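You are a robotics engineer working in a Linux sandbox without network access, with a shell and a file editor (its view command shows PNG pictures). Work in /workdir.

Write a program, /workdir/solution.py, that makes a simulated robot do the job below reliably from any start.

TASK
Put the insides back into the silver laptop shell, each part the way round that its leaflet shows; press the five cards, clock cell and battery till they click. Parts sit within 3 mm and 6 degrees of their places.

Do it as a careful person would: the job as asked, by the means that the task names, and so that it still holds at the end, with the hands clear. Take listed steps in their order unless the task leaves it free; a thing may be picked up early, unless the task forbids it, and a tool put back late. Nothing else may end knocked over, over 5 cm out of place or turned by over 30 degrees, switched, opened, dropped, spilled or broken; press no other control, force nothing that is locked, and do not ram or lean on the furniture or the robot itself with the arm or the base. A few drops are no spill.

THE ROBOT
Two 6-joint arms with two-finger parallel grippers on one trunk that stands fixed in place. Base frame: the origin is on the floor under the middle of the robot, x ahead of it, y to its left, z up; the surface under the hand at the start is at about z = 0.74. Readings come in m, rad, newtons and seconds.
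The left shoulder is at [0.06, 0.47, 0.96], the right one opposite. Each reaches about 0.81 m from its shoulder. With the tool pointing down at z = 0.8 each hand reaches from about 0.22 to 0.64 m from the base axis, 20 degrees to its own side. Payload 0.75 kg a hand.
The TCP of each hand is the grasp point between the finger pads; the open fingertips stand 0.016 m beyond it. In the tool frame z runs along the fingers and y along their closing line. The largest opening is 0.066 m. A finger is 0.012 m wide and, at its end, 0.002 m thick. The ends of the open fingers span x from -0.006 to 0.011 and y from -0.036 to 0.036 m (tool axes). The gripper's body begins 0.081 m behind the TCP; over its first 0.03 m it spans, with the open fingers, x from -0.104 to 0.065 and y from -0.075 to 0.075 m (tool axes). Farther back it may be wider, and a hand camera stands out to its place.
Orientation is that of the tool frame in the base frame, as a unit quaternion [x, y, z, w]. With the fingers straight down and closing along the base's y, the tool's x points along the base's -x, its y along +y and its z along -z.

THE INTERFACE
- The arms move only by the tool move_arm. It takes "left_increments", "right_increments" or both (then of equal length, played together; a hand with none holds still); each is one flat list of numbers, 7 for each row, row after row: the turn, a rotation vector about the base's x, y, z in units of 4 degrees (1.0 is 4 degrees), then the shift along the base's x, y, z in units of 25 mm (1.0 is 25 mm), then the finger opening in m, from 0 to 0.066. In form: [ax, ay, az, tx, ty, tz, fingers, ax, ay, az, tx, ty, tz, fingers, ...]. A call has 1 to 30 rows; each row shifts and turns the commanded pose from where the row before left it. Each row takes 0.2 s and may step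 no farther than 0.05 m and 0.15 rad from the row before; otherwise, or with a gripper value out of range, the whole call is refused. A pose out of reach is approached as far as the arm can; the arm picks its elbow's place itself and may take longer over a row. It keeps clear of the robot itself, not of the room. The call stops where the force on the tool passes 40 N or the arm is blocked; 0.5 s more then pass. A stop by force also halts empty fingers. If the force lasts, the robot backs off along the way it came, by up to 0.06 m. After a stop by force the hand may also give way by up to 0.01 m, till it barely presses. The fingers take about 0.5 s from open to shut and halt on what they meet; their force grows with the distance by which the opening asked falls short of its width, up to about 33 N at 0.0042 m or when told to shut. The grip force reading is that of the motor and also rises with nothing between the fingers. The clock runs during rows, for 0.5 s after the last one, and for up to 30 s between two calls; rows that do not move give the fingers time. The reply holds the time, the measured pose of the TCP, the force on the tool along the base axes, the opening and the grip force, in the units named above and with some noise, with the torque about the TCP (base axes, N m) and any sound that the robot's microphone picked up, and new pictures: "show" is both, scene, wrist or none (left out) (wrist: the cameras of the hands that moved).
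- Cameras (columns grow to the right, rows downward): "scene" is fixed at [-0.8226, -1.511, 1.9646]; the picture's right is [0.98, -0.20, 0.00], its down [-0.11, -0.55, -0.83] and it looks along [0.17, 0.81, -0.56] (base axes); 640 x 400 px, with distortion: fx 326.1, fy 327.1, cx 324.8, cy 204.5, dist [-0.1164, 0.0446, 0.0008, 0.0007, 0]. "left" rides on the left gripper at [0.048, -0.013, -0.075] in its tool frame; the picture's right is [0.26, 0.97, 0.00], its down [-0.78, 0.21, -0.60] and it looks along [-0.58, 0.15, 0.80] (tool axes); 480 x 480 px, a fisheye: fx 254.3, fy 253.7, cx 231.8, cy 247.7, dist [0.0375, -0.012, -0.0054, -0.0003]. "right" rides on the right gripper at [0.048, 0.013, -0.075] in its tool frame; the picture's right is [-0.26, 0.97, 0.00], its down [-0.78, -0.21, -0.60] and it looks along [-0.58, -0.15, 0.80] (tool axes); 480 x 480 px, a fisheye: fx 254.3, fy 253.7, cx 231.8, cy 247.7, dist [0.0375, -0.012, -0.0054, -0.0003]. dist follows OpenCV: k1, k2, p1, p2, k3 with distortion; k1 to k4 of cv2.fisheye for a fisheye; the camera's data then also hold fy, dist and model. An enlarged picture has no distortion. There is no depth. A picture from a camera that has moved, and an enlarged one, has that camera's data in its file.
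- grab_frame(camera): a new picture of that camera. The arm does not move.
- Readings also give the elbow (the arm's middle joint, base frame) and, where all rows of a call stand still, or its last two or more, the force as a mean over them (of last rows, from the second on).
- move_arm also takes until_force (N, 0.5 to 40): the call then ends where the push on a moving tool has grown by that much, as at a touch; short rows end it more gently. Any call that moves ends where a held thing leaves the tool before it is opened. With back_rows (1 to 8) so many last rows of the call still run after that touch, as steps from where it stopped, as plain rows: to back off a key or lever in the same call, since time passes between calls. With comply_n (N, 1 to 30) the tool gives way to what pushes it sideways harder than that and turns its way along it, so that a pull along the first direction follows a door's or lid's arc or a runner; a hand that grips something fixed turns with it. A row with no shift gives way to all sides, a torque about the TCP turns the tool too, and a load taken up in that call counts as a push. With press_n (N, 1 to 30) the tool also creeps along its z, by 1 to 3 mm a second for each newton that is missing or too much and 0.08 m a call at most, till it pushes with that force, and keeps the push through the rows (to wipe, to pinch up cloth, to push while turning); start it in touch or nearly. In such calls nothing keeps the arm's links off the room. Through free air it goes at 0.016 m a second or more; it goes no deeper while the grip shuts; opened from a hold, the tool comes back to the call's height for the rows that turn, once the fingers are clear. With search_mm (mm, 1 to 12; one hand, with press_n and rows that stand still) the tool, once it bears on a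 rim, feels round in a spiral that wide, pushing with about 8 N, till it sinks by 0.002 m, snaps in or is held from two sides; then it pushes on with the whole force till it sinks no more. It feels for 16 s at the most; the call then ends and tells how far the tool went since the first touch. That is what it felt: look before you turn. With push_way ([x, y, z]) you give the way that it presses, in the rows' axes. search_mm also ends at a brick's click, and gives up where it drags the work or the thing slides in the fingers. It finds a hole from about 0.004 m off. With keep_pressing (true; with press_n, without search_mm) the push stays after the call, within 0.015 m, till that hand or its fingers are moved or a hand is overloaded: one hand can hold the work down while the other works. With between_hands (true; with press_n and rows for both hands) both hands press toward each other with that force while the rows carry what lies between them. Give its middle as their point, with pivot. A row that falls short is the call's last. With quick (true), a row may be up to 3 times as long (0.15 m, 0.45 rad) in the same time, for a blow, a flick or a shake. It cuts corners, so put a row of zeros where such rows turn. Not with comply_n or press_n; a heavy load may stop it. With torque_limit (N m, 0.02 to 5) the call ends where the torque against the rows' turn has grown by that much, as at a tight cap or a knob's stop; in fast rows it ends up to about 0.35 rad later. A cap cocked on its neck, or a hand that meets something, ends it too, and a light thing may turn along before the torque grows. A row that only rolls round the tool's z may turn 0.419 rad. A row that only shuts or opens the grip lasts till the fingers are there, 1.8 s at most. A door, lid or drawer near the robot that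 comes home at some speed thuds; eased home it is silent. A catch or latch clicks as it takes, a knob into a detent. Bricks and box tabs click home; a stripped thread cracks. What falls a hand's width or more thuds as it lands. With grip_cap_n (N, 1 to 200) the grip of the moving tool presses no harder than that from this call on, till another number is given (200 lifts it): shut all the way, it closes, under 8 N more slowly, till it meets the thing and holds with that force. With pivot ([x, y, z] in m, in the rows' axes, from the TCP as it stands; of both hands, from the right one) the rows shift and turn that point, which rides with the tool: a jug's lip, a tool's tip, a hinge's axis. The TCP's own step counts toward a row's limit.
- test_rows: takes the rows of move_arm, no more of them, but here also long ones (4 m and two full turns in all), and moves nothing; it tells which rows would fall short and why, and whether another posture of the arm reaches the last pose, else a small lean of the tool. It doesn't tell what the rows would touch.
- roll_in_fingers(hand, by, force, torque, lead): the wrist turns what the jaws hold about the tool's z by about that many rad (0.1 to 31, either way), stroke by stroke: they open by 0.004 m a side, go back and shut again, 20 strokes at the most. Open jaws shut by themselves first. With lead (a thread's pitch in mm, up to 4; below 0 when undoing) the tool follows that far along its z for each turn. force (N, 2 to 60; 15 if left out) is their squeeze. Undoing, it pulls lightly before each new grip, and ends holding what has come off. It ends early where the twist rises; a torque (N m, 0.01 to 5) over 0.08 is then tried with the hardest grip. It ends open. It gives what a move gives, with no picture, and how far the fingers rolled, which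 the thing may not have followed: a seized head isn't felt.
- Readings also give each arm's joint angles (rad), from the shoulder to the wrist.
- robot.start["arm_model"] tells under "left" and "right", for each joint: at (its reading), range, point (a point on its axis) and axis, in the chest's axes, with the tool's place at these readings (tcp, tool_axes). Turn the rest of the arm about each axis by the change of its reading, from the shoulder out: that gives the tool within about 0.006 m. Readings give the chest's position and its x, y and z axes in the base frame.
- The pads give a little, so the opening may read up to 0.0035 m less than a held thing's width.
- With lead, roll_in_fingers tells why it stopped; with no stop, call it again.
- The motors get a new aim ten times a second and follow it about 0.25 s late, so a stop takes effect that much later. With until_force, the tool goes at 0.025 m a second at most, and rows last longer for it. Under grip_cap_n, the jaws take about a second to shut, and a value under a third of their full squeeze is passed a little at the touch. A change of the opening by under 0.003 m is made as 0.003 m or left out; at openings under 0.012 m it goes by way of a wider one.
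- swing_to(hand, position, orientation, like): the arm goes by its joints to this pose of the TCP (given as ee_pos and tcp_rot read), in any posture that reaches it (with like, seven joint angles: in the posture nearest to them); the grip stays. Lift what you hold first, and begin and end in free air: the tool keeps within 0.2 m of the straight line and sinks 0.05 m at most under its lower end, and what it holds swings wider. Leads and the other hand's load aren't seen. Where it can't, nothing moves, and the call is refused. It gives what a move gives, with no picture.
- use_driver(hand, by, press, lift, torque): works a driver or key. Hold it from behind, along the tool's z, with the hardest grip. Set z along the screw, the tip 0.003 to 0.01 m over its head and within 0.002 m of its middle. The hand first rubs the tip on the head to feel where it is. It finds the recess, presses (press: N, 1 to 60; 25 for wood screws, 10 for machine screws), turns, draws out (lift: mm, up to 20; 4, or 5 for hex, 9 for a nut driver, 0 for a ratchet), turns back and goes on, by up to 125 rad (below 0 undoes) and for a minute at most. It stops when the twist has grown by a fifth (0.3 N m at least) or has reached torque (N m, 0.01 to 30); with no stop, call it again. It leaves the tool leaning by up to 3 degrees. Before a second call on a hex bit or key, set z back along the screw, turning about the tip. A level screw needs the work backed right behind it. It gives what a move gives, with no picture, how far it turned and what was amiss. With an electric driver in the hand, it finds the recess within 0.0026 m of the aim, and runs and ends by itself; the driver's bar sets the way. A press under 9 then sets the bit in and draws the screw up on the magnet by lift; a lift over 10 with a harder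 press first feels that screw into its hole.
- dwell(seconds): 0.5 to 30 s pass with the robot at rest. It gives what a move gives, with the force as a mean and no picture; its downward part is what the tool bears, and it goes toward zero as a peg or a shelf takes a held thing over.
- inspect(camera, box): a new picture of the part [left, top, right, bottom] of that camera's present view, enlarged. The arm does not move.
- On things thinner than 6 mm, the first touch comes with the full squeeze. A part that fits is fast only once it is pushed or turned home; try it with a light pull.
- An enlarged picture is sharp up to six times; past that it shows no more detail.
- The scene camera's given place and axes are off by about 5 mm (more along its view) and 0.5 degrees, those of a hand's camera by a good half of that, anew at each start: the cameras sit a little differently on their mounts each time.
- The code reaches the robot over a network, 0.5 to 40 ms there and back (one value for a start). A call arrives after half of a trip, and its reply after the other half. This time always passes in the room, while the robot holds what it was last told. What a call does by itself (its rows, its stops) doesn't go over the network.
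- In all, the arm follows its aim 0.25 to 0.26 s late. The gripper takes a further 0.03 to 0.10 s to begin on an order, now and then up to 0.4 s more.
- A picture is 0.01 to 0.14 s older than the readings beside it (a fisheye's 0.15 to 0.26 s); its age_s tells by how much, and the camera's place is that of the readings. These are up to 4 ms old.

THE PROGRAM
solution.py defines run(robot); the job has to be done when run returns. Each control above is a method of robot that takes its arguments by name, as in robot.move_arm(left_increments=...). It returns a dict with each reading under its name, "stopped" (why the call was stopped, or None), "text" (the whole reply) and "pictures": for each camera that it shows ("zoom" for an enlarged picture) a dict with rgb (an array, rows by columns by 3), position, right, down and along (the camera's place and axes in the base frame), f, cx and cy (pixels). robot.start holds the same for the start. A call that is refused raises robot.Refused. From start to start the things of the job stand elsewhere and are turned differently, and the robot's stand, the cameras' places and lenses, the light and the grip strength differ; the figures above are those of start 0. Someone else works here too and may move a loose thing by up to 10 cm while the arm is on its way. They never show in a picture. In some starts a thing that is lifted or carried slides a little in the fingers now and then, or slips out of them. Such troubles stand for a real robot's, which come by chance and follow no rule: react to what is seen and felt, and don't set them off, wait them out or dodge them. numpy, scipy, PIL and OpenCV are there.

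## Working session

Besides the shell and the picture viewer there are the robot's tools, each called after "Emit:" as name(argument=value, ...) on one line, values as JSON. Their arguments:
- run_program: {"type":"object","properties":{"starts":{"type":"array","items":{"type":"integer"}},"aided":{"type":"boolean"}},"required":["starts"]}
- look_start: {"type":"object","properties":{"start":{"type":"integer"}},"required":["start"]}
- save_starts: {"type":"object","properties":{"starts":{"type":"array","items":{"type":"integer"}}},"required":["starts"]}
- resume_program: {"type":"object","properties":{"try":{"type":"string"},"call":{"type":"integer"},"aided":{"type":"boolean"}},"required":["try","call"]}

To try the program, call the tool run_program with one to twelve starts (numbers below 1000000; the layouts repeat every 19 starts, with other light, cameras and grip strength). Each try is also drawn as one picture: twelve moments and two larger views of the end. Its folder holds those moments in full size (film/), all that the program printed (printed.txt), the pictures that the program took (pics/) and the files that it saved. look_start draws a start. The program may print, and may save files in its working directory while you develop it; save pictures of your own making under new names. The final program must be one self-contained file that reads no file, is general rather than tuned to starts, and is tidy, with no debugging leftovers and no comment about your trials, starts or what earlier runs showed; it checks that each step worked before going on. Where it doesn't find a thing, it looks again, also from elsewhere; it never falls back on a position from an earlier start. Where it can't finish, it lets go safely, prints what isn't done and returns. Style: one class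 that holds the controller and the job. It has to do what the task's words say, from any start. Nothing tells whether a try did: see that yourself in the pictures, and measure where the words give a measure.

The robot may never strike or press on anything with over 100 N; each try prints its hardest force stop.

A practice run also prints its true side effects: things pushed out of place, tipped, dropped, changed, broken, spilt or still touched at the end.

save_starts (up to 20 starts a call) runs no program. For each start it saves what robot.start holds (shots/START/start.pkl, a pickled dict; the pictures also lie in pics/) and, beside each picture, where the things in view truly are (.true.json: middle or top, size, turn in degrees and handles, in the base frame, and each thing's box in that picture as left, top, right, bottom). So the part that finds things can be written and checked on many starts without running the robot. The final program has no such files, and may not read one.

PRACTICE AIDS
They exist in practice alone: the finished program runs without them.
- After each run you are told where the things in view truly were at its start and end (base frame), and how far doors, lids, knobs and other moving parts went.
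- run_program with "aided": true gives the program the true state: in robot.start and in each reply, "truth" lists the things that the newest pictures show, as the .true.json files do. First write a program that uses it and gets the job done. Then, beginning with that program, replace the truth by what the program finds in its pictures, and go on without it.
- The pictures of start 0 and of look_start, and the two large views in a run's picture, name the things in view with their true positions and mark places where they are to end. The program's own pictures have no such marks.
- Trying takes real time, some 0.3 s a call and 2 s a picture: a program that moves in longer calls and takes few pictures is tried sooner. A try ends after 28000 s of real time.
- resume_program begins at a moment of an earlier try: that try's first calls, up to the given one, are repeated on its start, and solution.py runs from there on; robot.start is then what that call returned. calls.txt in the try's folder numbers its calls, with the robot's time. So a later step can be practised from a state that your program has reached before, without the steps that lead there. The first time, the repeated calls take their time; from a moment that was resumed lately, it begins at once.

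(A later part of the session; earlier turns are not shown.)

```bash
cd /workdir && cat src/q_handle.py src/z_job.py
```

```text
    # Taking parts and putting them down.

    def pinch(self, hand, part):
        """Shuts the fingers with the squeeze that suits a part; gives their gap."""
        self.play(hand, [], opening=0, wait=1, grip_cap_n=HANDLING[part.kind].squeeze)
        return self.reading[hand + '_finger_gap']

    def approach(self, part, leg):
        """Brings the open fingers down round a part, after a last look at it; gives their opening."""
        hand = leg.hand
        gaps = np.minimum(leg.width + MM * np.array([14, 10, 7, 5, 3.5]), WIDEST)
        points = apply(part.pose @ leg.tip, np.array([gripper(gap) for gap in gaps])) + UP * 2 * MM
        roomiest = gaps[clearance(points, self.things(part), 1.5 * MM).argmax()]
        opening = AROUND_PLATE if part.lying else max(roomiest, .012)
        depth = min(corners(part.solids)[:, 2].max() - leg.tip[2, 3], .014)
        self.travel(hand, shifted(part.pose @ leg.tip, UP * (depth + .014)), opening=opening, wait=3)

        views = self.masked([self.snapshot(hand, self.middle(part), self.span(part))], part)
        found = refit(part.solids, part.pose, views, doubts(part.kind, .003, .002, .02, .04))
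        if found.quality > (.35 if part.lying else .5):
            self.update(part, found.pose)
        elif not leg.rough:
            raise RuntimeError('it has moved')

        goal = part.pose @ leg.tip
        touch = self.hover(hand, shifted(goal, UP * max(depth + .003, .006)))
        grounded = part.kind in (*CARDS, *FALLEN) and part.pose[2, 3] < self.table + PEDESTAL - 3 * MM
        stop = -2.5 * MM * min(2, part.misses + grounded)
        height = self.lower(hand, goal, stop, depth if opening < leg.width + .006 else -2 * MM, touch)
        if not stop - MM < height < 2.5 * MM:
            self.hop(hand, goal, 3 * MM)
            self.lower(hand, goal, stop, -2 * MM, touch)
        return opening

    def pick(self, part, leg):
        """Pinches a part, and checks by the fingers' gap that it is between them."""
        opening = self.approach(part, leg)
        gap = self.pinch(leg.hand, part)
        least = min(pinch[3] for pinch in PINCHES[part.kind]) * MM if leg.rough else leg.width
        if not max(.002, least - .008) < gap < leg.width + .005:
            part.misses += 1
            self.release(leg.hand, opening)
            raise RuntimeError('the fingers missed it')
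        place = inverse(self.tip(leg.hand)) @ part.pose
        place[1, 3] = inverse(leg.tip)[1, 3]
        self.held[leg.hand] = SimpleNamespace(part=part, place=place, width=min(leg.width, gap + .0035), seen=False)
        part.misses, part.placed = 0, False

    def measure_hold(self, hand, again=False):
        """Looks how the held part lies in the fingers. Once that is known, it can only have slid between the pads."""
        hold, tip, error = self.held[hand], self.tip(hand), .002 if again else .003
        part, guess = hold.part, tip @ hold.place
        view = self.snapshot(hand, self.middle(part, guess), self.span(part))
        solids, trust = part.solids, 1
        if part.kind == 'hinge':
            view, solids, trust = hide(view, bodies(solids[3:], guess)), solids[:3], np.array([1, 1, .3, .3, .3, .3])
        doubt = np.array(doubts(part.kind, error, error, .08, .08))
        if again:
            closing = np.square(hold.place[1, :3])
            least = .3 * MM * np.repeat([1, 2 / self.span(part)], 3)
            doubt = doubt * np.sqrt(np.abs(np.r_[1 - closing, closing])) + least

        found = (fit if part.lying else refit)(solids, guess, [view], doubt * trust, 2 * error)
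        if found.quality < .7 and not part.lying:
            score = 1.2 * merit(found)
            for tilt in (0, .1, -.1, .2, -.2):
                slid = fit(solids, tip @ pose(UP * 2 * MM, turn([0, tilt, 0])) @ hold.place, [view], doubt, 2 * error)
                if slid.quality > .55 and merit(slid) > score:
                    found, score = slid, merit(slid)
        change = difference(found.pose, guess)
        if found.quality > (.33 if norm(change[:3]) < 2.5 * MM and norm(change[3:]) < 5 * DEG else .45):
            hold.place, hold.seen = inverse(tip) @ found.pose, True
        elif not part.lying:
            raise RuntimeError('it is not in the fingers as it should be')

    def lose(self, hand):
        """Notes that the held part has fallen, to be sought under the hand."""
        hold, self.held[hand] = self.held[hand], None
        place = self.tip(hand) @ hold.place
        hold.part.pose = flat(*place[:2, 3], self.surface(place[:3, 3], hold.part), yaw_of(place))
        self.dropped.add(hold.part.kind)
        raise RuntimeError('it slipped out of the fingers')

    def release(self, hand, opening=None):
        """Opens the fingers a little and draws them up. A plate on edge is first left to settle between them."""
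        hold, self.held[hand] = self.held[hand], None
        if hold:
            hold.part.pose = self.tip(hand) @ hold.place
        self.play(hand, [], opening=opening or max(hold.width + .0035, .012), wait=2, grip_cap_n=200)
        if hold and hold.part.lying:
            self.play(hand, [], wait=3)
            self.play(hand, [], opening=AROUND_PLATE, wait=3)
        tip = self.tip(hand)
        self.move(hand, shifted(tip, UP * .006), pace=.002)
        self.move(hand, self.raised(hand, self.tip(hand), tip[2, 3] + .03), pace=.01)

    def over(self, hand, place, height):
        """The pose of the fingertips with the held part some way above a place."""
        return shifted(place @ inverse(self.held[hand].place), UP * height)

    def put_down(self, hand, place):
        hold, height = self.held[hand], .016
        self.travel(hand, self.over(hand, place, .026), wait=3)
        if hold.seen:
            with suppress(RuntimeError):
                self.measure_hold(hand, again=True)
                height = .005
        touch = self.hover(hand, self.over(hand, place, height))
        self.lower(hand, place, -.01, 0, touch)
        self.release(hand)
        if hold.part.lying:
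            hold.part.pose = flat(*hold.part.pose[:2, 3], place[2, 3], yaw_of(hold.part.pose))

    def tip_over(self, hand):
        """Turns the held part on toward its proper side and lets go of it as low as the hand can get over free mat."""
        part, width, start = self.held[hand].part, self.held[hand].width, self.tip(hand)
        turned = pose(rotation=tool_axes(0, (76 if 'jack' in part.kind else 112) * DEG - np.arcsin(start[2, 0])))
        turned[2, 3] = max(.013 - apply(turned, BODY)[:, 2].min(), .003 - self.bulk(hand, turned)[:, 2].min())
        places = self.free_places(part)
        places = places[places[:, 2, 3] < self.table + .002]
        tips = places @ turned
        rooms = clearance(places[:, None, :3, 3] - UP * .1, self.things(), self.span(part) / 2 + .02)
        costs = self.strain(hand, flat(0, 0, .01) @ tips, True) + 5 * norm((tips - start)[:, :3, 3]) - 150 * rooms
        for best in np.argsort(costs)[:np.isfinite(costs).sum()]:
            if clearance(self.bulk(hand, tips[best]), self.things()) > .008:
                break
        else:
            raise RuntimeError('there is no room to turn it over')
        self.travel(hand, shifted(tips[best], UP * .008))
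        self.move(hand, tips[best], pace=.002, wait=2)
        self.release(hand, width + .014)
        part.pose = flat(*part.pose[:2, 3], self.table, yaw_of(places[best]))

    # Putting parts into their places.

    def dab(self, hand, goal, height, touch):
        """As long as the held part rests on a rim, sets it down again on a widening spiral. Gives its last height."""
        hold, top = self.held[hand], height
        handling, overhang = HANDLING[hold.part.kind], -apply(inverse(hold.place), gripper(hold.width))[:, 2].min()
        depth = handling.rim - handling.drop
        for count in range(1, 13):
            if height < max(handling.drop + .35 * depth, overhang + .9 * MM, top - .7 * depth):
                break
            spot = shifted(goal, .3 * MM * np.sqrt(count) * np.array([np.cos(2.4 * count), np.sin(2.4 * count), 0]))
            self.hop(hand, spot, 3.5 * MM)
            top, height = max(top, height), self.lower(hand, spot, -.004, height, touch)
        return height

    def rub(self, hand, goal):
        """Rubs a long part round on its rim, more firmly with each round, so that one end after the other drops in."""
        ring = np.array([turn(UP * angle)[0] for angle in np.arange(20) * np.pi / 10] + [np.zeros(3)] * 3)
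        for force in (.7, 1.4, 2.1, 2.8):
            miss, _ = self.steering(hand, goal)
            if miss[2] > -2.5 * MM:
                break
            tip = shifted(self.tip(hand), (*miss[:2], 0))
            path = [self.solve(hand, shifted(tip, 1.5 * MM * ray)) for ray in ring]
            self.play(hand, path, push=force * np.cross(ring, UP) - 2 * UP, free=False)

    def insert(self, hand, home):
        """Brings the held part over its place, lines the two up by sight and feels it in."""
        hold = self.held[hand]
        part, rim = hold.part, HANDLING[hold.part.kind].rim
        target, part.clicks = part.base.pose @ home, self.clicks
        self.travel(hand, self.over(hand, target, .026), wait=3)
        self.measure_hold(hand, again=True)
        view = self.snapshot(hand, target[:3, 3], max(self.span(part) + .04, .13))
        goal = self.register(part.base, hide(view, bodies(part.solids, self.tip(hand) @ hold.place))) @ home
        touch = self.hover(hand, self.over(hand, goal, rim + 4.5 * MM))
        height = self.lower(hand, goal, -.004, rim, touch)
        if part.kind == 'battery':
            self.rub(hand, goal)
        else:
            height = self.dab(hand, goal, height, touch)
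        if part.kind == 'hinge' and height > .8 * rim:
            raise RuntimeError('it does not go on to its pins')
        if part.lying:
            self.lay_down(hand)
        else:
            self.release(hand)

    def inspect(self, part):
        """Looks at a part and at what it sits on; tells whether it is in its place.
        A small part that will not click takes two views to show its height and tilt.
        The battery and the cell only have to lie near enough to be pressed in."""
        roughly = part.kind in ('battery', 'cell')
        play = 2 if roughly else 1.25 if part.placed else 1
        miss = inverse(part.base.pose @ part.home) @ part.pose
        seats = [flat(0, 0, 0, yaw * DEG) for yaw in EQUAL_TURNS.get(part.kind, [0])]
        seat = min(seats, key=lambda turned: abs(yaw_of(inverse(turned) @ miss)))
        views, doubt, points = [], doubts(part.kind, .003, .003, .08, .08), corners(part.solids)
        for wish in None, (90, 20):
            view = self.look(self.middle(part), self.span(part) + .03, wish=wish)
            base = self.register(part.base, view, part)
            views += self.masked([view], part)
            views[-1].camera = inverse(base @ part.home) @ view.camera
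            found = max(fit(part.solids, seat, views, doubt, .005), refit(part.solids, miss, views, doubt, .005),
                        key=merit)
            miss = found.pose if found.quality > .5 else miss
            offset, height = norm(miss[:2, 3]), (apply(miss, points) - points)[:, 2].max()
            askew = 0 if part.kind == 'cell' else abs(yaw_of(inverse(seat) @ miss))
            part.placed = (found.quality > .55 and offset < 2.2 * MM * play and askew < 4 * DEG * play
                           and (roughly or height < 3.2 * MM * play))
            if part.placed and part.kind in (*CLICKING, *PLATES, 'board') or found.quality > .75 and offset > 4 * MM:
                break
        self.update(part, part.base.pose @ part.home @ (flat(*miss[:2, 3], 0, yaw_of(miss)) if part.placed else miss))
        return part.placed

    def press(self, part):
        """Presses a part down with the shut fingers, harder and harder, until it clicks."""
        top = UP * corners(part.solids)[:, 2].max()
        tips = [part.pose @ pose(top, tool_axes(heading * DEG, lean * DEG))
                for heading in range(0, 360, 30) for lean in range(-18, 49, 6)]
        tips = np.array([shifted(tip, UP * abs(tip[2, 0]) * 5 * MM) for tip in tips])
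        free = clearance(apply(tips, gripper(0)), self.things(part)) > 2 * MM
        costs = np.where(free, [self.strain(hand, tips) + 4 * tips[:, 2, 0] ** 2 for hand in HANDS], np.inf)
        if not np.isfinite(costs).any():
            raise RuntimeError('it cannot be reached to press it')
        hand, tip = HANDS[costs.argmin() // len(tips)], tips[costs.argmin() % len(tips)]
        self.travel(hand, shifted(tip, UP * .02), opening=0, grip_cap_n=10)
        self.hover(hand, shifted(tip, UP * .003))
        for force in (8, 13, 19, 25, 30):
            stopped = self.send(hand, [self.aim[hand]] * 8, press_n=force, push_way=[0, 0, -1])
            part.clicked = self.clicks > part.clicks
            if stopped or part.clicked:
                break
        self.move(hand, shifted(self.tip(hand), UP * .02), pace=.005)
        if not part.clicked:
            raise RuntimeError('it did not click')

    def deliver(self, part, leg, away):
        """Puts the held part in its place or, failing that, somewhere better; tells whether it got there."""
        hand, hold = leg.hand, self.held[leg.hand]
        if leg.towed:
            self.move(hand, *flat(0, 0, .004) @ self.tow_path(part, leg.relay) @ inverse(hold.place), pace=.008)
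            self.release(hand)
            return True
        self.move(hand, shifted(self.tip(hand), UP * .02), pace=.005)
        if part.kind in FALLEN and leg.relay is None:
            self.tip_over(hand)
            return True
        if not leg.rough and part.kind not in FALLEN:
            self.measure_hold(hand)
            grip = grip_set(part.kind, [shifted(inverse(hold.place), UP * .9 * MM)], [hold.width], [0])
            leg = self.route(part, grip, np.array([[0 if other == hand else np.inf] for other in HANDS]), away)
        if np.isfinite(leg.cost) and leg.relay is None:
            self.insert(hand, leg.home)
            return self.inspect(part)
        self.put_down(hand, part.pose if leg.relay is None else leg.relay)
        return leg.relay is not None

    def fetch(self, part, away=None):
        """One leg of a part's way. A grip with which that does not work out is shunned from then on."""
        leg = self.plan(part, away)
        push = self.may_have_fallen(part) and (not leg or part.misses > 2) and self.dislodging(part)
        if push:
            part.misses = 0
            self.shove(part, push)
        elif leg:
            part.shunned.append(leg.tip)
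            self.pick(part, leg)
            if self.deliver(part, leg, away):
                part.shunned.pop()
        elif away is None:
            self.make_room(part)
        else:
            raise RuntimeError(f'the {part.kind} is in its way')

    def escapes(self, part):
        """Headings and distances by which a part can slide, roughly in the order of how open the ground is there."""
        points, others = apply(part.pose, footprint(part.solids)), self.things(part)
        headings, distances = yaw_of(self.shell.pose) + np.radians(range(0, 360, 30)), np.arange(0, .081, .005)
        shifts = np.c_[np.cos(headings), np.sin(headings), 0 * headings][:, None, None] * distances[:, None, None]
        rooms = clearance(points + shifts + UP * 2 * MM, others)
        free = (np.minimum.accumulate(rooms, 1) > min(rooms[0, 0], 0) - .5 * MM) & (distances > .012)
        lying = points * (1, 1, 0) + UP * (self.ground(part, part.pose) + 2 * MM)
        openness = clearance((lying + shifts)[..., None, :], others, .02).mean(2)
        scores = openness - .03 * distances + 1.5 * MM * self.random.random((len(headings), 1))
        return [(headings[row], distances[column])
                for row, column in sorted(np.argwhere(free), key=lambda cell: -scores[tuple(cell)])]

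    def dislodging(self, part):
        """A way, if any, to push a small part with the shut fingers out of where it cannot be pinched."""
        axes = np.array([tool_axes(heading * DEG, lean * DEG)
                         for heading, lean in product(range(0, 360, 90), (-20, 0, 20, 35))])
        for heading, distance in self.escapes(part)[:60]:
            frame = flat(*part.pose[:3, 3], heading)
            points, paths, costs = apply(inverse(frame) @ part.pose, footprint(part.solids)), [], []
            for rotation, share in product(axes, (0, -.3, .3)):
                across, half = share * np.ptp(points[:, 1]), np.abs(rotation[:, 0]) * 5 * MM
                x, _, z = points[np.argmin(points[:, 0] + 2 * np.abs(points[:, 1] - across))]
                stops = np.linspace(points[:, 0].min() - .006, x + distance - .002, 8) - half[0]
                paths.append([frame @ pose((stop, across, z + half[2] + 1.5 * MM), rotation) for stop in stops])
                costs.append(8 * abs(share) + 300 * (half[0] + half[2]))
            push = self.easiest(part, np.array(paths), np.array(costs), 0, .4 * MM)
            if push:
                push.path = flat(0, 0, -2.5 * MM) @ push.path
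                push.places = frame @ [flat(way, 0, 0) for way in np.linspace(0, distance, 7)]
                return push
        return None

    def put_aside(self, part, point):
        self.locate(part)
        if part.kind not in PINCHES:
            raise RuntimeError(f'the {part.kind} is in its way')
        self.fetch(part, point)

    def make_room(self, part):
        """Puts aside the loose part that lies nearest to one that is hemmed in."""
        point = part.pose[:3, 3]
        others = [other for other in self.loose(part) if other.kind in PINCHES]
        distances = [norm(other.pose[:3, 3] - point) for other in others]
        if min(distances, default=np.inf) >= ROOM + .1:
            raise RuntimeError('there is no way to bring it to its place')
        self.put_aside(others[np.argmin(distances)], point)

    def clear_place(self, part):
        """Puts aside the loose parts that lie where one belongs."""
        own = part.lying or part
        home = part.base.pose @ own.home
        for other in self.loose(part):
            if clearance(apply(home, footprint(own.solids)) - UP * .02, [other]) < -2 * MM:
                self.put_aside(other, home[:3, 3])

    # The job.

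    def done(self, part):
        return part.placed and (part.clicked or part.kind not in CLICKING)

    def due(self, part):
        """Whether the parts that go under one are in."""
        return all(other.placed for other in self.parts if other.kind in UNDER.get(part.kind, []))

    def let_go(self):
        """Puts down whatever is held, where it was taken from, and lifts the hands."""
        for hand in HANDS:
            with suppress(*self.troubles):
                if self.held[hand]:
                    self.put_down(hand, self.held[hand].part.pose)
            with suppress(*self.troubles):
                if self.held[hand]:
                    self.release(hand)
                elif self.tip(hand)[2, 3] < self.table + .04:
                    self.withdraw(hand)

    def recover(self, part):
        """After a setback: frees the hands and looks how things stand."""
        self.let_go()
        with suppress(*self.troubles):
            home = (part.base.pose @ part.home)[:3, 3]
            self.follow_shell((self.shell.pose[:3, 3] + 2 * home) / 3)
            if part.pose is not None and not part.lying and norm(part.pose[:2, 3] - home[:2]) < .008:
                self.inspect(part)

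    def advance(self, part):
        """Takes a part one step nearer to its place."""
        part.trouble = 'it would not go into its place'
        self.clear_place(part)
        self.pair_off(part)
        self.locate(part)
        if part.kind in PLATES:
            self.coax(part)
        else:
            self.fetch(part)

    def work_on(self, part):
        """Goes on with one part until it is done or has had too many setbacks.
        One that does not click when pressed twice is taken out and put in again."""
        attempts, patience = (32, 8) if part.kind in PLATES or part.lying else (14, 6)
        setbacks = presses = 0
        for _ in range(attempts):
            try:
                if part.placed and presses < 2:
                    presses += 1
                    self.press(part)
                else:
                    presses = 0
                    self.advance(part)
            except self.troubles as trouble:
                part.trouble, setbacks = str(trouble), setbacks + 1
                self.recover(part)
            if self.done(part) or setbacks >= patience or part.pose is None:
                return

    def review(self):
        """Looks again at the parts that are neither latched nor held down by others."""
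        for part in self.parts:
            if part.placed and part.kind not in (*CLICKING, *join(UNDER.values())):
                part.trouble = 'it has not stayed in its place'
                with suppress(*self.troubles):
                    self.inspect(part)

    def assemble(self, parts):
        """Goes through some parts in their order, and up to twice more for any that are left undone."""
        for _ in range(3):
            self.sweep()
            for part in parts:
                if not self.done(part) and self.due(part):
                    if part.kind == 'caddy':
                        self.sweep()  # The plates are pushed across the table, which has to be known afresh.
                    self.work_on(part)
            self.review()
            if all(map(self.done, parts)):
                return

    def run(self):
        """Does the job. The tall hinges are easily knocked out, so they wait till all else is in."""
        try:
            self.calibrate()
            self.assemble([part for part in self.parts if part.kind != 'hinge'])
            self.assemble(self.parts)
        except self.troubles as trouble:
            print(f'The work broke off: {trouble}.')
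        self.let_go()
        for hand in HANDS:
            with suppress(*self.troubles):
                self.travel(hand, PARKED[hand], opening=WIDEST)
        for part in self.parts:
            if not self.done(part):
                print(f'Not done: the {part.kind} ({part.trouble}).')


def run(robot):
    LaptopAssembler(robot).run()
```

```bash
cd /workdir && cat src/b_models.py
```

```text
# ---------------------------------------------------------------------------------------------------------------------
# What the things look like. A shape is a list of solids: upright convex prisms, given in mm in the thing's own frame.

COLOURS = {
    'soot': (27, 27, 26), 'black': (58, 58, 57), 'grey': (127, 125, 123), 'silver': (159, 155, 148),
    'steel': (162, 167, 169), 'metal': (182, 181, 174), 'chrome': (211, 208, 203), 'white': (228, 227, 223),
    'cream': (224, 220, 196), 'brass': (160, 156, 132), 'tan': (125, 110, 95), 'gold': (175, 150, 85),
    'yellow': (232, 193, 62), 'copper': (165, 101, 60), 'red': (152, 78, 75), 'rose': (161, 71, 92),
    'pink': (209, 154, 161), 'green': (68, 115, 76), 'blue': (70, 101, 142), 'mat': (82, 115, 142),
    'slate': (112, 114, 116)}


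def join(lists):
    return [item for items in lists for item in items]


def prism(points, low, high, colour):
    outline = np.array(points, float) * MM
    bounds = outline.min(0), outline.max(0)
    return [SimpleNamespace(outline=outline, bounds=bounds, low=low * MM, high=high * MM, colour=colour)]


def box(x, y, length, width, low, high, colour, radius=0):
    angles = (np.arange(4)[:, None] + ([.1, .5, .9] if radius else [.5])).ravel() * np.pi / 2
    rays = np.c_[np.cos(angles), np.sin(angles)]
    return prism((x, y) + np.sign(rays) * (length / 2 - radius, width / 2 - radius) + rays * radius, low, high, colour)


def disc(x, y, diameter, low, high, colour):
    angles = np.arange(24) * np.pi / 12
    return prism(np.c_[x + np.cos(angles) * diameter / 2, y + np.sin(angles) * diameter / 2], low, high, colour)


def bar(start, end, width, low, high, colour):
    along = unit(np.subtract(end, start, dtype=float)) * width / 2
    across = np.array([-along[1], along[0]])
    return prism([start - across, end - across, end + across, start + across], low, high, colour)


def pocket(x, y, length, width, arm, thick, low, high, colour):
    """Four corner brackets round an opening."""
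    return join(
        box(x + i * (length + thick - arm) / 2, y + j * (width + thick) / 2, arm + thick, thick, low, high, colour)
        + box(x + i * (length + thick) / 2, y + j * (width - arm) / 2, thick, arm, low, high, colour)
        for i in SIDES for j in SIDES)


def card_slot(x, y, length, width):
    return (box(x, y, length - 5, width - 5, 1.8, 5.1, 'black')
            + pocket(x, y, length + .8, width + .8, 3.9, 2.3, 1.8, 7.9, 'cream')
            + box(x - length / 2 - 2.6, y, 4.4, width - 9, 1.8, 5.6, 'white'))


def level(solid, z):
    """A solid's outline at a height."""
    points = np.full((len(solid.outline), 3), float(z))
    points[:, :2] = solid.outline
    return points


def corners(solids):
    return np.vstack([level(solid, z) for solid in solids for z in (solid.low, solid.high)])


def moved(solids, place):
    return join(prism(apply(place, level(solid, 0))[:, :2] / MM,
                      (place[2, 3] + solid.low) / MM, (place[2, 3] + solid.high) / MM, solid.colour)
                for solid in solids)


def footprint(solids, spacing=.008):
    """Points all over the underside of a shape's hull."""
    hull = cv2.convexHull(np.float32(corners(solids)[:, :2]))
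    rim = [np.linspace(start, end, int(norm(end - start) / spacing * 2) + 1, endpoint=False)
           for start, end in pairwise([*hull[:, 0], hull[0, 0]])]
    line = np.arange(-.12, .12, spacing)
    inner = [point for point in product(line, line) if cv2.pointPolygonTest(hull, point, False) > 0]
    return np.pad(np.vstack([*rim, inner]), ((0, 0), (0, 1)))


def clearance(points, things, most=.012):
    """The least distance, up to `most`, from each set of points to the things and to the space under them."""
    every = points.reshape(-1, 3)
    least = np.full(len(every), most)

    def within(some, low, high, top):
        x, y, z = some.T
        return np.flatnonzero((x > low[0] - most) & (x < high[0] + most)
                              & (y > low[1] - most) & (y < high[1] + most) & (z < top + most))

    for thing in things:
        hull = apply(thing.pose, corners(thing.solids))
        near = within(every, hull.min(0), hull.max(0), hull[:, 2].max())
        if not len(near):
            continue
        local = apply(inverse(thing.pose), every[near])
        for solid in thing.solids:
            close = within(local, *solid.bounds, solid.high)
            if len(close):
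                normals = unit(np.roll(solid.outline, -1, 0) - solid.outline) @ [[0, -1], [1, 0]]
                aside = (local[close, :2] @ normals.T - (solid.outline * normals).sum(1)).max(1)
                least[near[close]] = np.minimum(least[near[close]], np.maximum(aside, local[close, 2] - solid.high))
    return least.reshape(points.shape[:-1]).min(-1)


SHAPES = {
    'shell': (
        # Floor and walls.
        box(0, 0, 370, 245, 1, 4, 'silver')
        + box(0, 121.3, 370, 2.4, 4, 15.5, 'steel') + box(-183.8, 0, 2.4, 245, 4, 15.5, 'steel')
        + box(-28, -121.3, 314, 2.4, 4, 15.5, 'steel') + box(165, -121.3, 40, 2.4, 4, 15.5, 'steel')
        + box(183.8, 94.7, 2.4, 55.6, 4, 15.5, 'steel')
        # Posts and pins for the board and the blower.
        + join(disc(x, y, 8, 4, 7.8, 'black') + disc(x, y, 4.8, 7.8, 7.8, 'gold') for x, y in (
            (-88, 58.8), (-30, 31.8), (43, 58.8), (27, 21.8),
            (-40.1, -35.2), (27, -66.2), (-40.1, -88.2), (-88, -110.2)))
        + join(disc(x, y, 8, 4, 7.8, 'black') + disc(x, y, 3.4, 7.8, 13, 'gold')
               for x, y in ((-88, -8.2), (43, -110.2)))
        + join(disc(-105, y, 3.5, 4, 14.7, 'gold') for y in (54.8, 8.8))
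        # Seats of the hinges and speakers, the battery, the caddy, the reader, the port board and the jack.
        + join(box(i * 162.5, 96.1, 36.8, 38.6, 4, 9.8, 'black')
               + pocket(i * 122, 96, 25.2, 39.2, 6, 2.1, 4, 9.4, 'black')
               + join(disc(i * 151, 96.1 + j * 12, 3.3, 9.8, 15.5, 'gold') for j in SIDES) for i in SIDES)
        + pocket(0, 94.8, 205.4, 45.3, 10, 2.1, 4, 12.3, 'black') + box(50, 70.1, 25.3, 3.7, 4, 11.8, 'black')
        + pocket(-143, -66.2, 71.2, 101.2, 10, 2.3, 4, 9.5, 'black') + box(-143, -12.5, 40, 5.8, 4, 10.8, 'black')
        + pocket(92, -92.1, 61.2, 43.2, 6, 2.2, 4, 8.3, 'black')
        + pocket(164, -92.1, 27.2, 43.2, 6, 2.2, 4, 8.3, 'black')
        + pocket(136.6, -108.2, 13.3, 17.3, 3.2, 2, 4, 8.7, 'black')
        # Rails and stop of the drive.
        + join(box(118.1, 1.9 + j * 64.8, 123.4, 2.3, 4, 11.2, 'black')
               + box(63, 1.9 + j * 64.8, 14, 2.3, 11.2, 17.5, 'black')
               + box(63, 1.9 + j * 62.5, 14, 7, 17.5, 19, 'metal') for j in SIDES)
        + box(54.2, 1.9, 4.4, 43.7, 4, 13.6, 'black')),
    'board': (
        # Plate, heat sink and holes.
        box(0, -.1, 145, 183, 0, 1.8, 'blue') + box(0, 0, 26, 26, 1.8, 16, 'soot')
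        + join(disc(x, y, 9.1, 1.8, 1.8, 'copper') + disc(x, y, 4.6, 1.8, 1.8, 'blue')
               for x, y in ((-65.5, 17.2), (65.5, -85)))
        # The chip's socket and the pipe's posts.
        + box(-35.5, 57.4, 42.2, 42.2, 1.8, 5.1, 'rose') + pocket(-35.5, 57.4, 36.2, 36.2, 5.2, 2.2, 5.1, 7.2, 'rose')
        + join(disc(-35.5, 57.4 + j * 27, 8, 1.8, 8.2, 'grey') + disc(-35.5, 57.4 + j * 27, 2.8, 8.2, 15, 'grey')
               for j in SIDES)
        # The cards' slots, the cell's holder and the coils.
        + card_slot(6.7, 57.4, 22, 42) + card_slot(49.8, 47.5, 30, 68) + card_slot(49.8, -40.8, 30, 68)
        + card_slot(-41.5, -16.8, 30, 27) + card_slot(-41.5, -63, 26, 22)
        + disc(2.7, -63, 25.3, 1.8, 4.5, 'cream') + box(2.7, -63, 3.8, 11.8, 4.5, 4.5, 'gold')
        + join(disc(2.7 + i * 8.3, -63 + j * 8.3, 2.4, 4.5, 7.5, 'cream') for i in SIDES for j in SIDES)
        + join(box(x, y, 6.8, 6.8, 1.8, 5.1, 'grey')
               for x, y in ((-65.5, 63.5), (-65.5, 51.5), (-65.5, 39.5), (-47.5, 17.3)))),
    'chip': (
        box(0, 0, 34.8, 34.8, 0, 1.4, 'green') + box(0, 0, 12.5, 11, 1.4, 1.6, 'grey')
        + box(-1, 14, 16, 5, 1.4, 1.4, 'black') + box(-4, -15.2, 3, 3, 1.4, 1.4, 'white')
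        + prism([(-16.7, 16.7), (-16.7, 14.2), (-14.2, 16.7)], 1.4, 1.4, 'gold')),
    'memory': (
        box(0, 0, 30, 68, 0, 1.4, 'green') + box(-13.3, 0, 3, 63, 1.4, 1.4, 'gold')
        + join(box(3, j * y, 13.8, 12, 1.4, 2.8, 'black') for y in (8, 24) for j in SIDES)
        + box(4, 0, 9.1, 34.2, 2.8, 2.8, 'white')),
    'storage': (
        box(0, 0, 22, 42, 0, 1.4, 'black') + box(-9.3, 0, 3, 37, 1.4, 1.4, 'gold')
        + box(2, 0, 14, 36, 1.4, 3, 'black') + box(2, 0, 10.1, 33.1, 3, 3, 'white')),
    'modem': (
        box(0, 0, 26, 22, 0, 1.4, 'red') + box(-11.3, 0, 3, 17, 1.4, 1.4, 'gold')
        + box(2, 0, 18, 16, 1.4, 3, 'black') + box(2, 0, 14.1, 13.2, 3, 3, 'white')),
    'radio': (
        box(0, 0, 30, 27, 0, 1.4, 'green') + box(-13.3, 0, 3, 22, 1.4, 1.4, 'gold')
        + box(2, 0, 21.8, 20.8, 1.4, 3, 'chrome')),
    'cell': disc(0, 0, 20, 0, 3.2, 'metal'),
    'blower': (
        box(0, 0, 60, 60, 0, 10, 'black', 5) + disc(-2, 0, 17.3, 10, 10, 'white')
        + box(-27, 0, 5, 50.4, 10, 10, 'yellow')),
    'reader': (
        box(0, 0, 60, 42, 0, 1.4, 'green') + box(0, -4, 53.8, 32.8, 1.4, 8, 'chrome')
        + box(12, 16.8, 22, 4.8, 1.4, 4.4, 'cream') + join(box(x, -4, 4.8, 13.8, 8, 8, 'black') for x in (-16, 0, 16))),
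    'port': (
        box(0, 0, 26, 42, 0, 1.4, 'green') + box(-9, 0, 4, 16, 1.4, 4.2, 'cream')
        + join(box(5, j * 10, 15, 14, 1.4, 8, 'chrome') for j in SIDES)),
    'jack': box(0, 0, 12, 16, 0, 14.4, 'yellow', 1) + box(0, -5, 9, 3.9, 15, 15, 'black'),
    'speaker': box(0, 0, 24, 38, 0, 11.4, 'black', 3.3) + box(0, 0, 9.1, 19.1, 12.3, 12.3, 'chrome', 4.4),
    'hinge': (
        box(0, 0, 34, 38, 0, 2, 'brass', 3) + join(disc(-10, j * 12, 5, 2, 2, 'black') for j in SIDES)
        + box(1.5, 0, 15, 7.8, 9, 9, 'tan') + box(3, 0, 3.8, 11.8, 2, 12.6, 'brass')
        + box(12, 0, 5.3, 11.3, 6, 51.9, 'steel')),
    'caddy': (
        box(0, 0, 70, 100, 0, 9, 'black') + box(0, -2, 69, 95.2, 9.4, 9.4, 'chrome') + box(0, 48, 36, 3.2, 9, 9, 'gold')
        + disc(0, 31, 15.7, 9.4, 9.4, 'grey') + disc(0, 31, 12.8, 9.4, 9.4, 'chrome')
        + box(0, -12, 56, 58, 9.4, 9.4, 'white')),
    'drive': (
        box(1.3, 0, 126, 125.5, 0, 13, 'steel') + box(-63, 0, 2.8, 128, 0, 13.5, 'black')
        + box(3.4, 0, 62, 46, 13, 13, 'white')),
    'upright caddy': box(-.3, 0, 8.8, 100, 0, 70, 'black') + box(4.4, -2, .6, 95.2, .5, 69.5, 'chrome'),
    'upright drive': (
        box(0, 0, 13, 125.5, 0, 126, 'steel') + box(0, 0, 13.2, 128, 126, 128.7, 'black')
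        + box(-.1, 18.1, 4, 13.2, 128.7, 128.7, 'grey')),
    'battery': (
        box(0, 0, 204, 44.3, 0, 16, 'black', 4) + box(-24.2, 0, 84.3, 28.2, 18, 18, 'white')
        + box(50.8, -18, 26, 5.2, 18, 18, 'yellow')),
    'pipe': (
        box(-59, -1, 15, 60, 0, 11.5, 'copper') + box(56, 0, 28, 28, 7.5, 10.5, 'copper')
        + box(56, 0, 13.7, 66, 10.5, 11.8, 'steel') + join(disc(56, j * 27, 4.4, 11.8, 11.8, 'black') for j in SIDES)
        + join(bar(start, end, 7.7, 11.5, 14.2, 'copper') for start, end in pairwise(
            ((-59, -30.4), (-59, 20.8), (-51, 28), (-.6, 28), (9.1, 21.3), (23.1, 4.1), (34, 0), (69, 0))))),
}

SHELL_HALVES = .185, .1225

# Turns, in degrees, that make no difference to a part.
EQUAL_TURNS = {'speaker': (0, 180), 'cell': range(0, 360, 15)}

# Shifts along y, in mm, at which a part looks much like itself, so that a fit has to be begun from each of them.
SLIDES = {'memory': (0, -16, 16), 'upright caddy': (0, -8, 8, -16, 16), 'upright drive': (0, -8, 8, -16, 16, -24, 24)}

# The two hinges differ only in the mottling of their plates. This is the right one's less the left one's,
# along one side, at 2 mm a cell.
MOTTLING = np.array([[int(digit) - 4 for digit in row] for row in (
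    '344344346434445', '223344357643456', '654465324653335', '555564113653213', '235455125564334')])

# The heights of the pink pads, and of the pedestals on them that hold the thin parts.
PAD, PEDESTAL = .0055, .0135


# ---------------------------------------------------------------------------------------------------------------------
# The leaflet's steps: each part, what it sits on, and its place there (x, y, z in mm, turn in degrees).

STEPS = (
    ('blower', 'shell', -128, 31.8, 4, 0),
    ('jack', 'shell', 136.6, -108.2, 4, 0),
    ('board', 'shell', -22.5, -25.3, 7.8, 0),
    ('chip', 'board', -35.5, 57.4, 5.6, 0),
    ('pipe', 'board', -91.5, 57.4, -2, 0),
    ('memory', 'board', 49.8, 47.5, 5.1, 0),
    ('memory', 'board', 49.8, -40.8, 5.1, 0),
    ('cell', 'board', 2.7, -63, 4.5, 0),
    ('modem', 'board', -41.5, -63, 5.1, 0),
    ('radio', 'board', -41.5, -16.8, 5.1, 0),
    ('storage', 'board', 6.7, 57.4, 5.1, 0),
    ('port', 'shell', 164, -92.1, 4, 0),
    ('reader', 'shell', 92, -92.1, 4, 0),
    ('caddy', 'shell', -143, -66.2, 4, 0),
    ('drive', 'shell', 120.7, 1.9, 4, 180),
    ('speaker', 'shell', -122, 96, 4, 0),
    ('speaker', 'shell', 122, 96, 4, 0),
    ('battery', 'shell', 0, 94.8, 4, 0),
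    ('hinge', 'shell', -161, 96.1, 9.8, 180),
    ('hinge', 'shell', 161, 96.1, 9.8, 0))
CARDS = ('memory', 'storage', 'modem', 'radio')
THIN = (*CARDS, 'chip', 'cell')
CLICKING = (*CARDS, 'cell', 'battery')
UNDER = {**dict.fromkeys(THIN, ['board']), 'pipe': ['blower', 'chip']}


# ---------------------------------------------------------------------------------------------------------------------
# The gripper, in the frame of the point between its fingertips, and the ways to pinch the parts.

WIDEST = .066
FINGER = MM * np.array([(5, .2, 0), (-5, .2, 0), (5, 2, 0), (-5, 2, 0),
                        (-40, 9, -95), (-40, 46, -95), (23, 9, -95), (23, 46, -95)])
BODY = MM * np.array([*product(np.linspace(-107, 62, 7), np.linspace(-75, 75, 5), (-97, -127))])

# Where to pinch each part: x, y, the closing line's direction, the width there, the fingertips' height, and a cost.
PINCHES = {
    'blower': ([(0, y, 0, 60, 3, abs(y) / 20) for y in (-10, 0, 10)]
               + [(x, 0, 90, 60, 3, abs(x) / 20) for x in (-10, 0, 10)]),
    'jack': [(0, 0, 0, 12, 6.5, 0), (0, 0, 90, 16, 6.5, .2)],
    'board': [(0, 0, 0, 26, 5, 0), (0, 0, 90, 26, 5, 0)],
    'chip': [(0, 0, 0, 34.8, -.6, 0), (0, 0, 90, 34.8, -.6, .2)],
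    'pipe': [(-20, 28, 90, 7.7, 9.5, .2), (-10, 28, 90, 7.7, 9.5, 0), (16, 12.7, 39, 7.7, 9.5, .3)],
    'memory': [(0, y, 0, 30, -.3, abs(y) / 20) for y in (-12, 0, 12)],
    'storage': [(0, 0, 0, 22, -.3, .6), (0, 0, 90, 42, -.3, 0)],
    'modem': [(0, 0, 0, 26, -.3, .6), (0, 0, 90, 22, -.3, 0)],
    'radio': [(0, 0, 0, 30, -.3, .6), (0, 0, 90, 27, -.3, 0)],
    'cell': [(0, 0, direction, 20, .3, 0) for direction in range(0, 180, 30)],
    'port': [(5, 0, 90, 34, 2.5, 0), (5, -10, 0, 15, 4.6, .8), (5, 10, 0, 15, 4.6, .8)],
    'reader': [(0, -4, 0, 53.8, 2.5, .2), (-8, -4, 90, 32.8, 2.5, 0)],
    'speaker': [(0, 0, 0, 24, 4, 0), (0, 0, 90, 38, 6, .1), (0, 0, 0, 24, 6, .2)],
    'battery': [(x, 0, 90, 44, z, abs(x) / 20 + (z < 7)) for x in (-20, -10, 0, 10, 20) for z in (2, 9.5)],
    'hinge': [(12, 0, 0, 6, 25, 0), (12, 0, 90, 12, 25, .2)],
    'upright caddy': [(0, 0, 0, 9.4, 48, 0)],
    'upright drive': [(0, 0, 0, 13, 104, 0)],
}
TOWING = {'battery': [(x, 0, 90, 44, 9.5, .5) for x in (-90, -70, -45, 45, 70, 90)]}

# The squeeze in N (200 is the full one), the height of what guides a part into its place,
# and how far above its place it may be let go.
HANDLING = {
    kind: SimpleNamespace(squeeze=squeeze, rim=rim * MM, drop=drop * MM) for kinds, squeeze, rim, drop in (
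        (CARDS, 12, 2.8, 1.6),
        (['chip'], 12, 1.8, 1.2),
        (['cell'], 10, 3, 1.3),
        (['blower'], 20, 10.7, 0),
        (['board'], 200, 5.2, 0),
        (['pipe'], 20, 6, 0),
        (['jack', 'port', 'reader'], 15, 4.7, 0),
        (['speaker'], 25, 5.7, 0),
        (['hinge'], 15, 5.7, 0),
        (['battery'], 200, 8.3, 4.5),
        (['upright caddy'], 200, 5.5, 1.8),
        (['upright drive'], 200, 7.2, 1.8)) for kind in kinds}


def overturned(kind):
    """The shape of a part that lies on its back, where it shows no marks."""
    solids = SHAPES[kind]
    return moved(solids[:1], flat(0, 0, max(solid.high for solid in solids) - solids[0].high))


def end_pinches(solid, height):
    """Pinches across each of the four ends of a solid."""
    size = np.ptp(solid.outline, axis=0) / MM
    return [(*np.roll((end * max(0, size[axis] / 2 - 9), 0), axis), 90 - 90 * axis, size[1 - axis], height, 0)
            for axis in (0, 1) for end in SIDES]


# A small part that slips out of the fingers may land on its back, and the jack also on a side.
FALLEN = {'fallen ' + kind: kind for kind in (*THIN, 'blower', 'port', 'reader', 'speaker', 'jack')}
SHAPES.update({name: overturned(kind) for name, kind in FALLEN.items()})
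FALLEN.update({'sidelong jack': 'jack', 'endwise jack': 'jack'})
SHAPES.update({'fallen cell': disc(0, 0, 20, 0, 2.6, 'black') + disc(0, 0, 18.8, 2.6, 3.2, 'metal'),
               'sidelong jack': box(0, 0, 14.4, 16, 0, 12, 'yellow', 1),
               'endwise jack': box(0, 0, 14.4, 12, 0, 16, 'yellow', 1)})
HANDLING.update({name: HANDLING[kind] for name, kind in FALLEN.items()})
PINCHES.update({name: end_pinches(SHAPES[name][0], -.3 if kind in THIN else 4) for name, kind in FALLEN.items()})


def fingers(tip, gap, margin):
    """The corners of both fingers, grown by a margin."""
    grown = (FINGER[:, None] + margin * np.array([(1, 1, 1), (1, -1, 1), (-1, -1, 1), (-1, 1, 1)])).reshape(-1, 3)
    return [apply(tip, (grown + (0, gap / 2, 0)) * (1, side, 1)) for side in SIDES]


@cache
def finger_skin():
    """Points on the surface of one finger, close together at its end."""
    points = []
    for depth in (0, 2, 5, 9, 14, 20, 28, 38, 50, 62, 80):
        across = np.linspace(-5 - .37 * depth, 5 + .19 * depth + 4 * (depth > 40), 7)
        inner, outer = .2 + .1 * depth, 2 + .45 * depth
        points += [(x, y, -depth) for x in across for y in (inner, outer)]
        points += [(x, (inner + outer) / 2, -depth) for x in across[[0, -1]]]
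    return MM * np.array(points)


def gripper(gap):
    """Points on the surface of the whole gripper."""
    return np.vstack([(finger_skin() + (0, gap / 2, 0)) * (1, side, 1) for side in SIDES] + [BODY])


def grip_set(kind, tips, widths, costs, rough=False):
    """Grips in a part's own frame: fingertip poses, widths, costs and the points of the just opened gripper."""
    points = [apply(tip, gripper(width + 3 * MM)) + UP * HANDLING[kind].drop for tip, width in zip(tips, widths)]
    return SimpleNamespace(tips=np.array(tips), widths=np.array(widths), costs=np.array(costs),
                           points=np.array(points), rough=np.full(len(tips), rough))


@cache
def grips(kind, rough=False):
    """All ways to pinch a part.
    Rough ones may be askew to its sides, too flat for the camera or, to tow it, far off its middle."""
    pinches, skews, leans = PINCHES[kind], (0,), range(-36, 37, 6)
    if rough:
        pinches, skews, leans = pinches + TOWING.get(kind, []), (-30, -15, 0, 15, 30), range(-36, 55, 6)
    pad = MM * np.array([(x, 0, -depth) for x in np.linspace(-5, 5, 21) for depth in np.arange(0, 3, .5)])
    found = []
    for (x, y, direction, width, height, cost), skew, side, lean in product(pinches, skews, SIDES, leans):
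        top = max(solid.high for solid in SHAPES[kind]
                  if cv2.pointPolygonTest(np.float32(solid.outline), (x * MM, y * MM), True) > -.004)
        axes = tool_axes((direction + skew + 90 * side) * DEG, lean * DEG)
        points = pad @ axes.T
        z = height * MM - points[:, 2].min()
        contact = points[points[:, 2] + z < top].mean(0)
        width = width / np.cos(skew * DEG) + 14 * abs(np.tan(skew * DEG))
        hidden = kind == 'hinge' and axes[0, 0] > .5 and lean < -20
        cost += (lean / 50) ** 2 + abs(skew) / (3 if kind in TOWING else 10) + 6 * hidden
        found.append((pose((x * MM - contact[0], y * MM - contact[1], z), axes), width * MM, cost))
    rooms = clearance(grip_set(kind, *zip(*found)).points, [SimpleNamespace(solids=SHAPES[kind], pose=np.eye(4))])
    found = [(tip, width, cost) for (tip, width, cost), room in zip(found, rooms) if room > .3 * MM and width < .062]
    return grip_set(kind, *zip(*found), rough)


# ---------------------------------------------------------------------------------------------------------------------
# The caddy and the drive are plates, wider than the fingers open. Each is pushed till its foot, its +x end, meets the
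# shell. It is tipped up there, taken by its faces, set on its foot at a slant some way short of its place, lowered,
# and nudged home.

PLATES = {'caddy': MM * np.array([70, 100, 9.4]), 'drive': MM * np.array([128.7, 127, 13.2])}
SHORT = {'caddy': .0065, 'drive': .026}
SLANT = 45 * DEG
AROUND_PLATE, UNDER_PLATE = .04, .05  # Finger openings.


def tipped(kind, angle):
    """A plate tipped up about the lower edge of its foot."""
    foot = flat(PLATES[kind][0] / 2, 0, 0)
    return foot @ pose(rotation=turn([0, angle, 0])) @ inverse(foot)


def upright(kind):
    """The frame of a plate's upright shape in its own."""
    return pose(PLATES[kind] * (.5, 0, .5), turn([0, -np.pi / 2, 0]))


def quarter(side):
    """The turn toward one of four sides."""
    return flat(0, 0, 0, side * np.pi / 2)


def halves(kind, side):
    """Half a plate's length and width when it is pushed toward one of its sides, and the opening to push it with."""
    length, width = PLATES[kind][side % 2] / 2, PLATES[kind][1 - side % 2] / 2
    return length, width, np.minimum(2 * width - .018, WIDEST)


@cache
def pushers(kind, heights, shut):
    """Poses of fingertips that push along x on a plate's edge at x = 0, some mm above its underside, and their costs.
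    Open fingers push side by side, shut ones with the back of one of them."""
    ridges = np.linspace(FINGER[[2, 3]], FINGER[[7, 5]], 200).reshape(-1, 3)
    tips, costs = [], []
    for height, heading, lean in product(heights, np.radians((90, -90) if shut else (0, 180)), range(-24, 49, 12)):
        axes = tool_axes(heading, lean * DEG)
        points = np.vstack([ridges, ridges * (1, -1, 1)]) @ axes.T
        z = height * MM - points[:, 2].min()
        points = points[points[:, 2] + z < PLATES[kind][2]]
        tips.append(pose((-points[:, 0].max(), -points[:, 1].mean(), z), axes))
        costs.append(((lean - 12 * np.cos(heading)) / 30) ** 2 + (height - heights[0]) / 2)
    return np.array(tips), np.array(costs)


@cache
def levers(kind, step):
    """Paths on which the open fingers tip a plate up by the pad of one of them, its foot against a stop, in steps of
    some degrees, and their costs. The tool rolls along for part of the way."""
    length, _, thickness = PLATES[kind]
    paths, costs = [], []
    for side, lean, follow in product(SIDES, (0, 15, 30, -15), (50, 40, 30)):
        rear = -length / 2, 0, .003 + .005 * abs(np.sin(lean * DEG))
        path = []
        for angle in np.radians(np.arange(0, 91, step)):
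            axes = turn([0, min(angle, follow * DEG) - 14 * DEG, 0]) @ tool_axes(side * np.pi / 2, lean * DEG)
            contact = apply(tipped(kind, angle), rear) - (thickness * np.sin(angle), 0, 0)
            path.append(pose(contact - side * axes[:, 1] * WIDEST / 2, axes))
        paths.append(path)
        costs.append(abs(lean) / 20 + (50 - follow) / 10)
    return np.array(paths), np.array(costs)


@cache
def lowerings(kind):
    """Paths on which the open fingers let a slanting plate down on the lower one and draw that out from under it,
    and the slant in degrees from which the plate drops on each."""
    rear, under = (-PLATES[kind][0] / 2, 0, 0), turn([0, SLANT, 0]) @ (.013, 0, UNDER_PLATE / 2)
    paths, drops = [], []
    for side, lean, drop in product(SIDES, (0, 15, -15, 30), np.arange(2, 22, 1.5)):
        axes = turn([0, SLANT - np.pi / 2, 0]) @ tool_axes(side * np.pi / 2, lean * DEG)
        path = [pose(apply(tipped(kind, angle), rear) + under, axes) for angle in np.radians(np.linspace(26, drop, 5))]
        paths.append(path + [shifted(path[-1], (-out, 0, 0)) for out in (.008, .016, .024)])
        drops.append(drop)
    return np.array(paths), np.array(drops)


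def twist(starts, ends):
    """The steady motion between spots (x + i y, yaw) in the plane: the way in the mover's own axes, and the turn."""
    angle = wrap((ends - starts)[..., 1].real)
    way = (ends - starts)[..., 0] * np.exp(-1j * (starts[..., 1] + angle / 2)) / np.sinc(angle / 2 / np.pi)
    return way, angle


def glide(start, way, angle, shares):
    """The positions and headings, as complex numbers, at shares of a steady motion."""
    way, angle = way[..., None] * shares, angle[..., None] * shares
    positions = start[0] + way * np.exp(1j * (start[1] + angle / 2)) * np.sinc(angle / 2 / np.pi)
    return positions, np.exp(1j * (start[1] + angle))


def level_poses(positions, headings, z):
    """The poses of positions and headings that are given as complex numbers."""
    matrices = np.tile(flat(0, 0, z), (len(positions), 1, 1))
    for column, values in ((0, headings), (1, 1j * headings), (3, positions)):
        matrices[:, 0, column], matrices[:, 1, column] = values.real, values.imag
    return matrices


def thrust(kind, way, angle):
    """How to push a plate through steady motions: toward which side, where across it, and how near it is to slip."""
    side = np.rint(np.angle(way) / np.pi * 2).astype(int) % 4
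    way = way / 1j ** side + 1e-9
    length, width, gap = halves(kind, side)
    across = -((length ** 2 + width ** 2 / 3) * angle + length * way.imag) / way.real
    play = width - gap / 2 - .007
    slip = np.maximum(np.abs(way.imag) / (.005 + .1 * way.real), np.abs(across) / (width - .012))
    return side, np.clip(across, -play, play), slip
```

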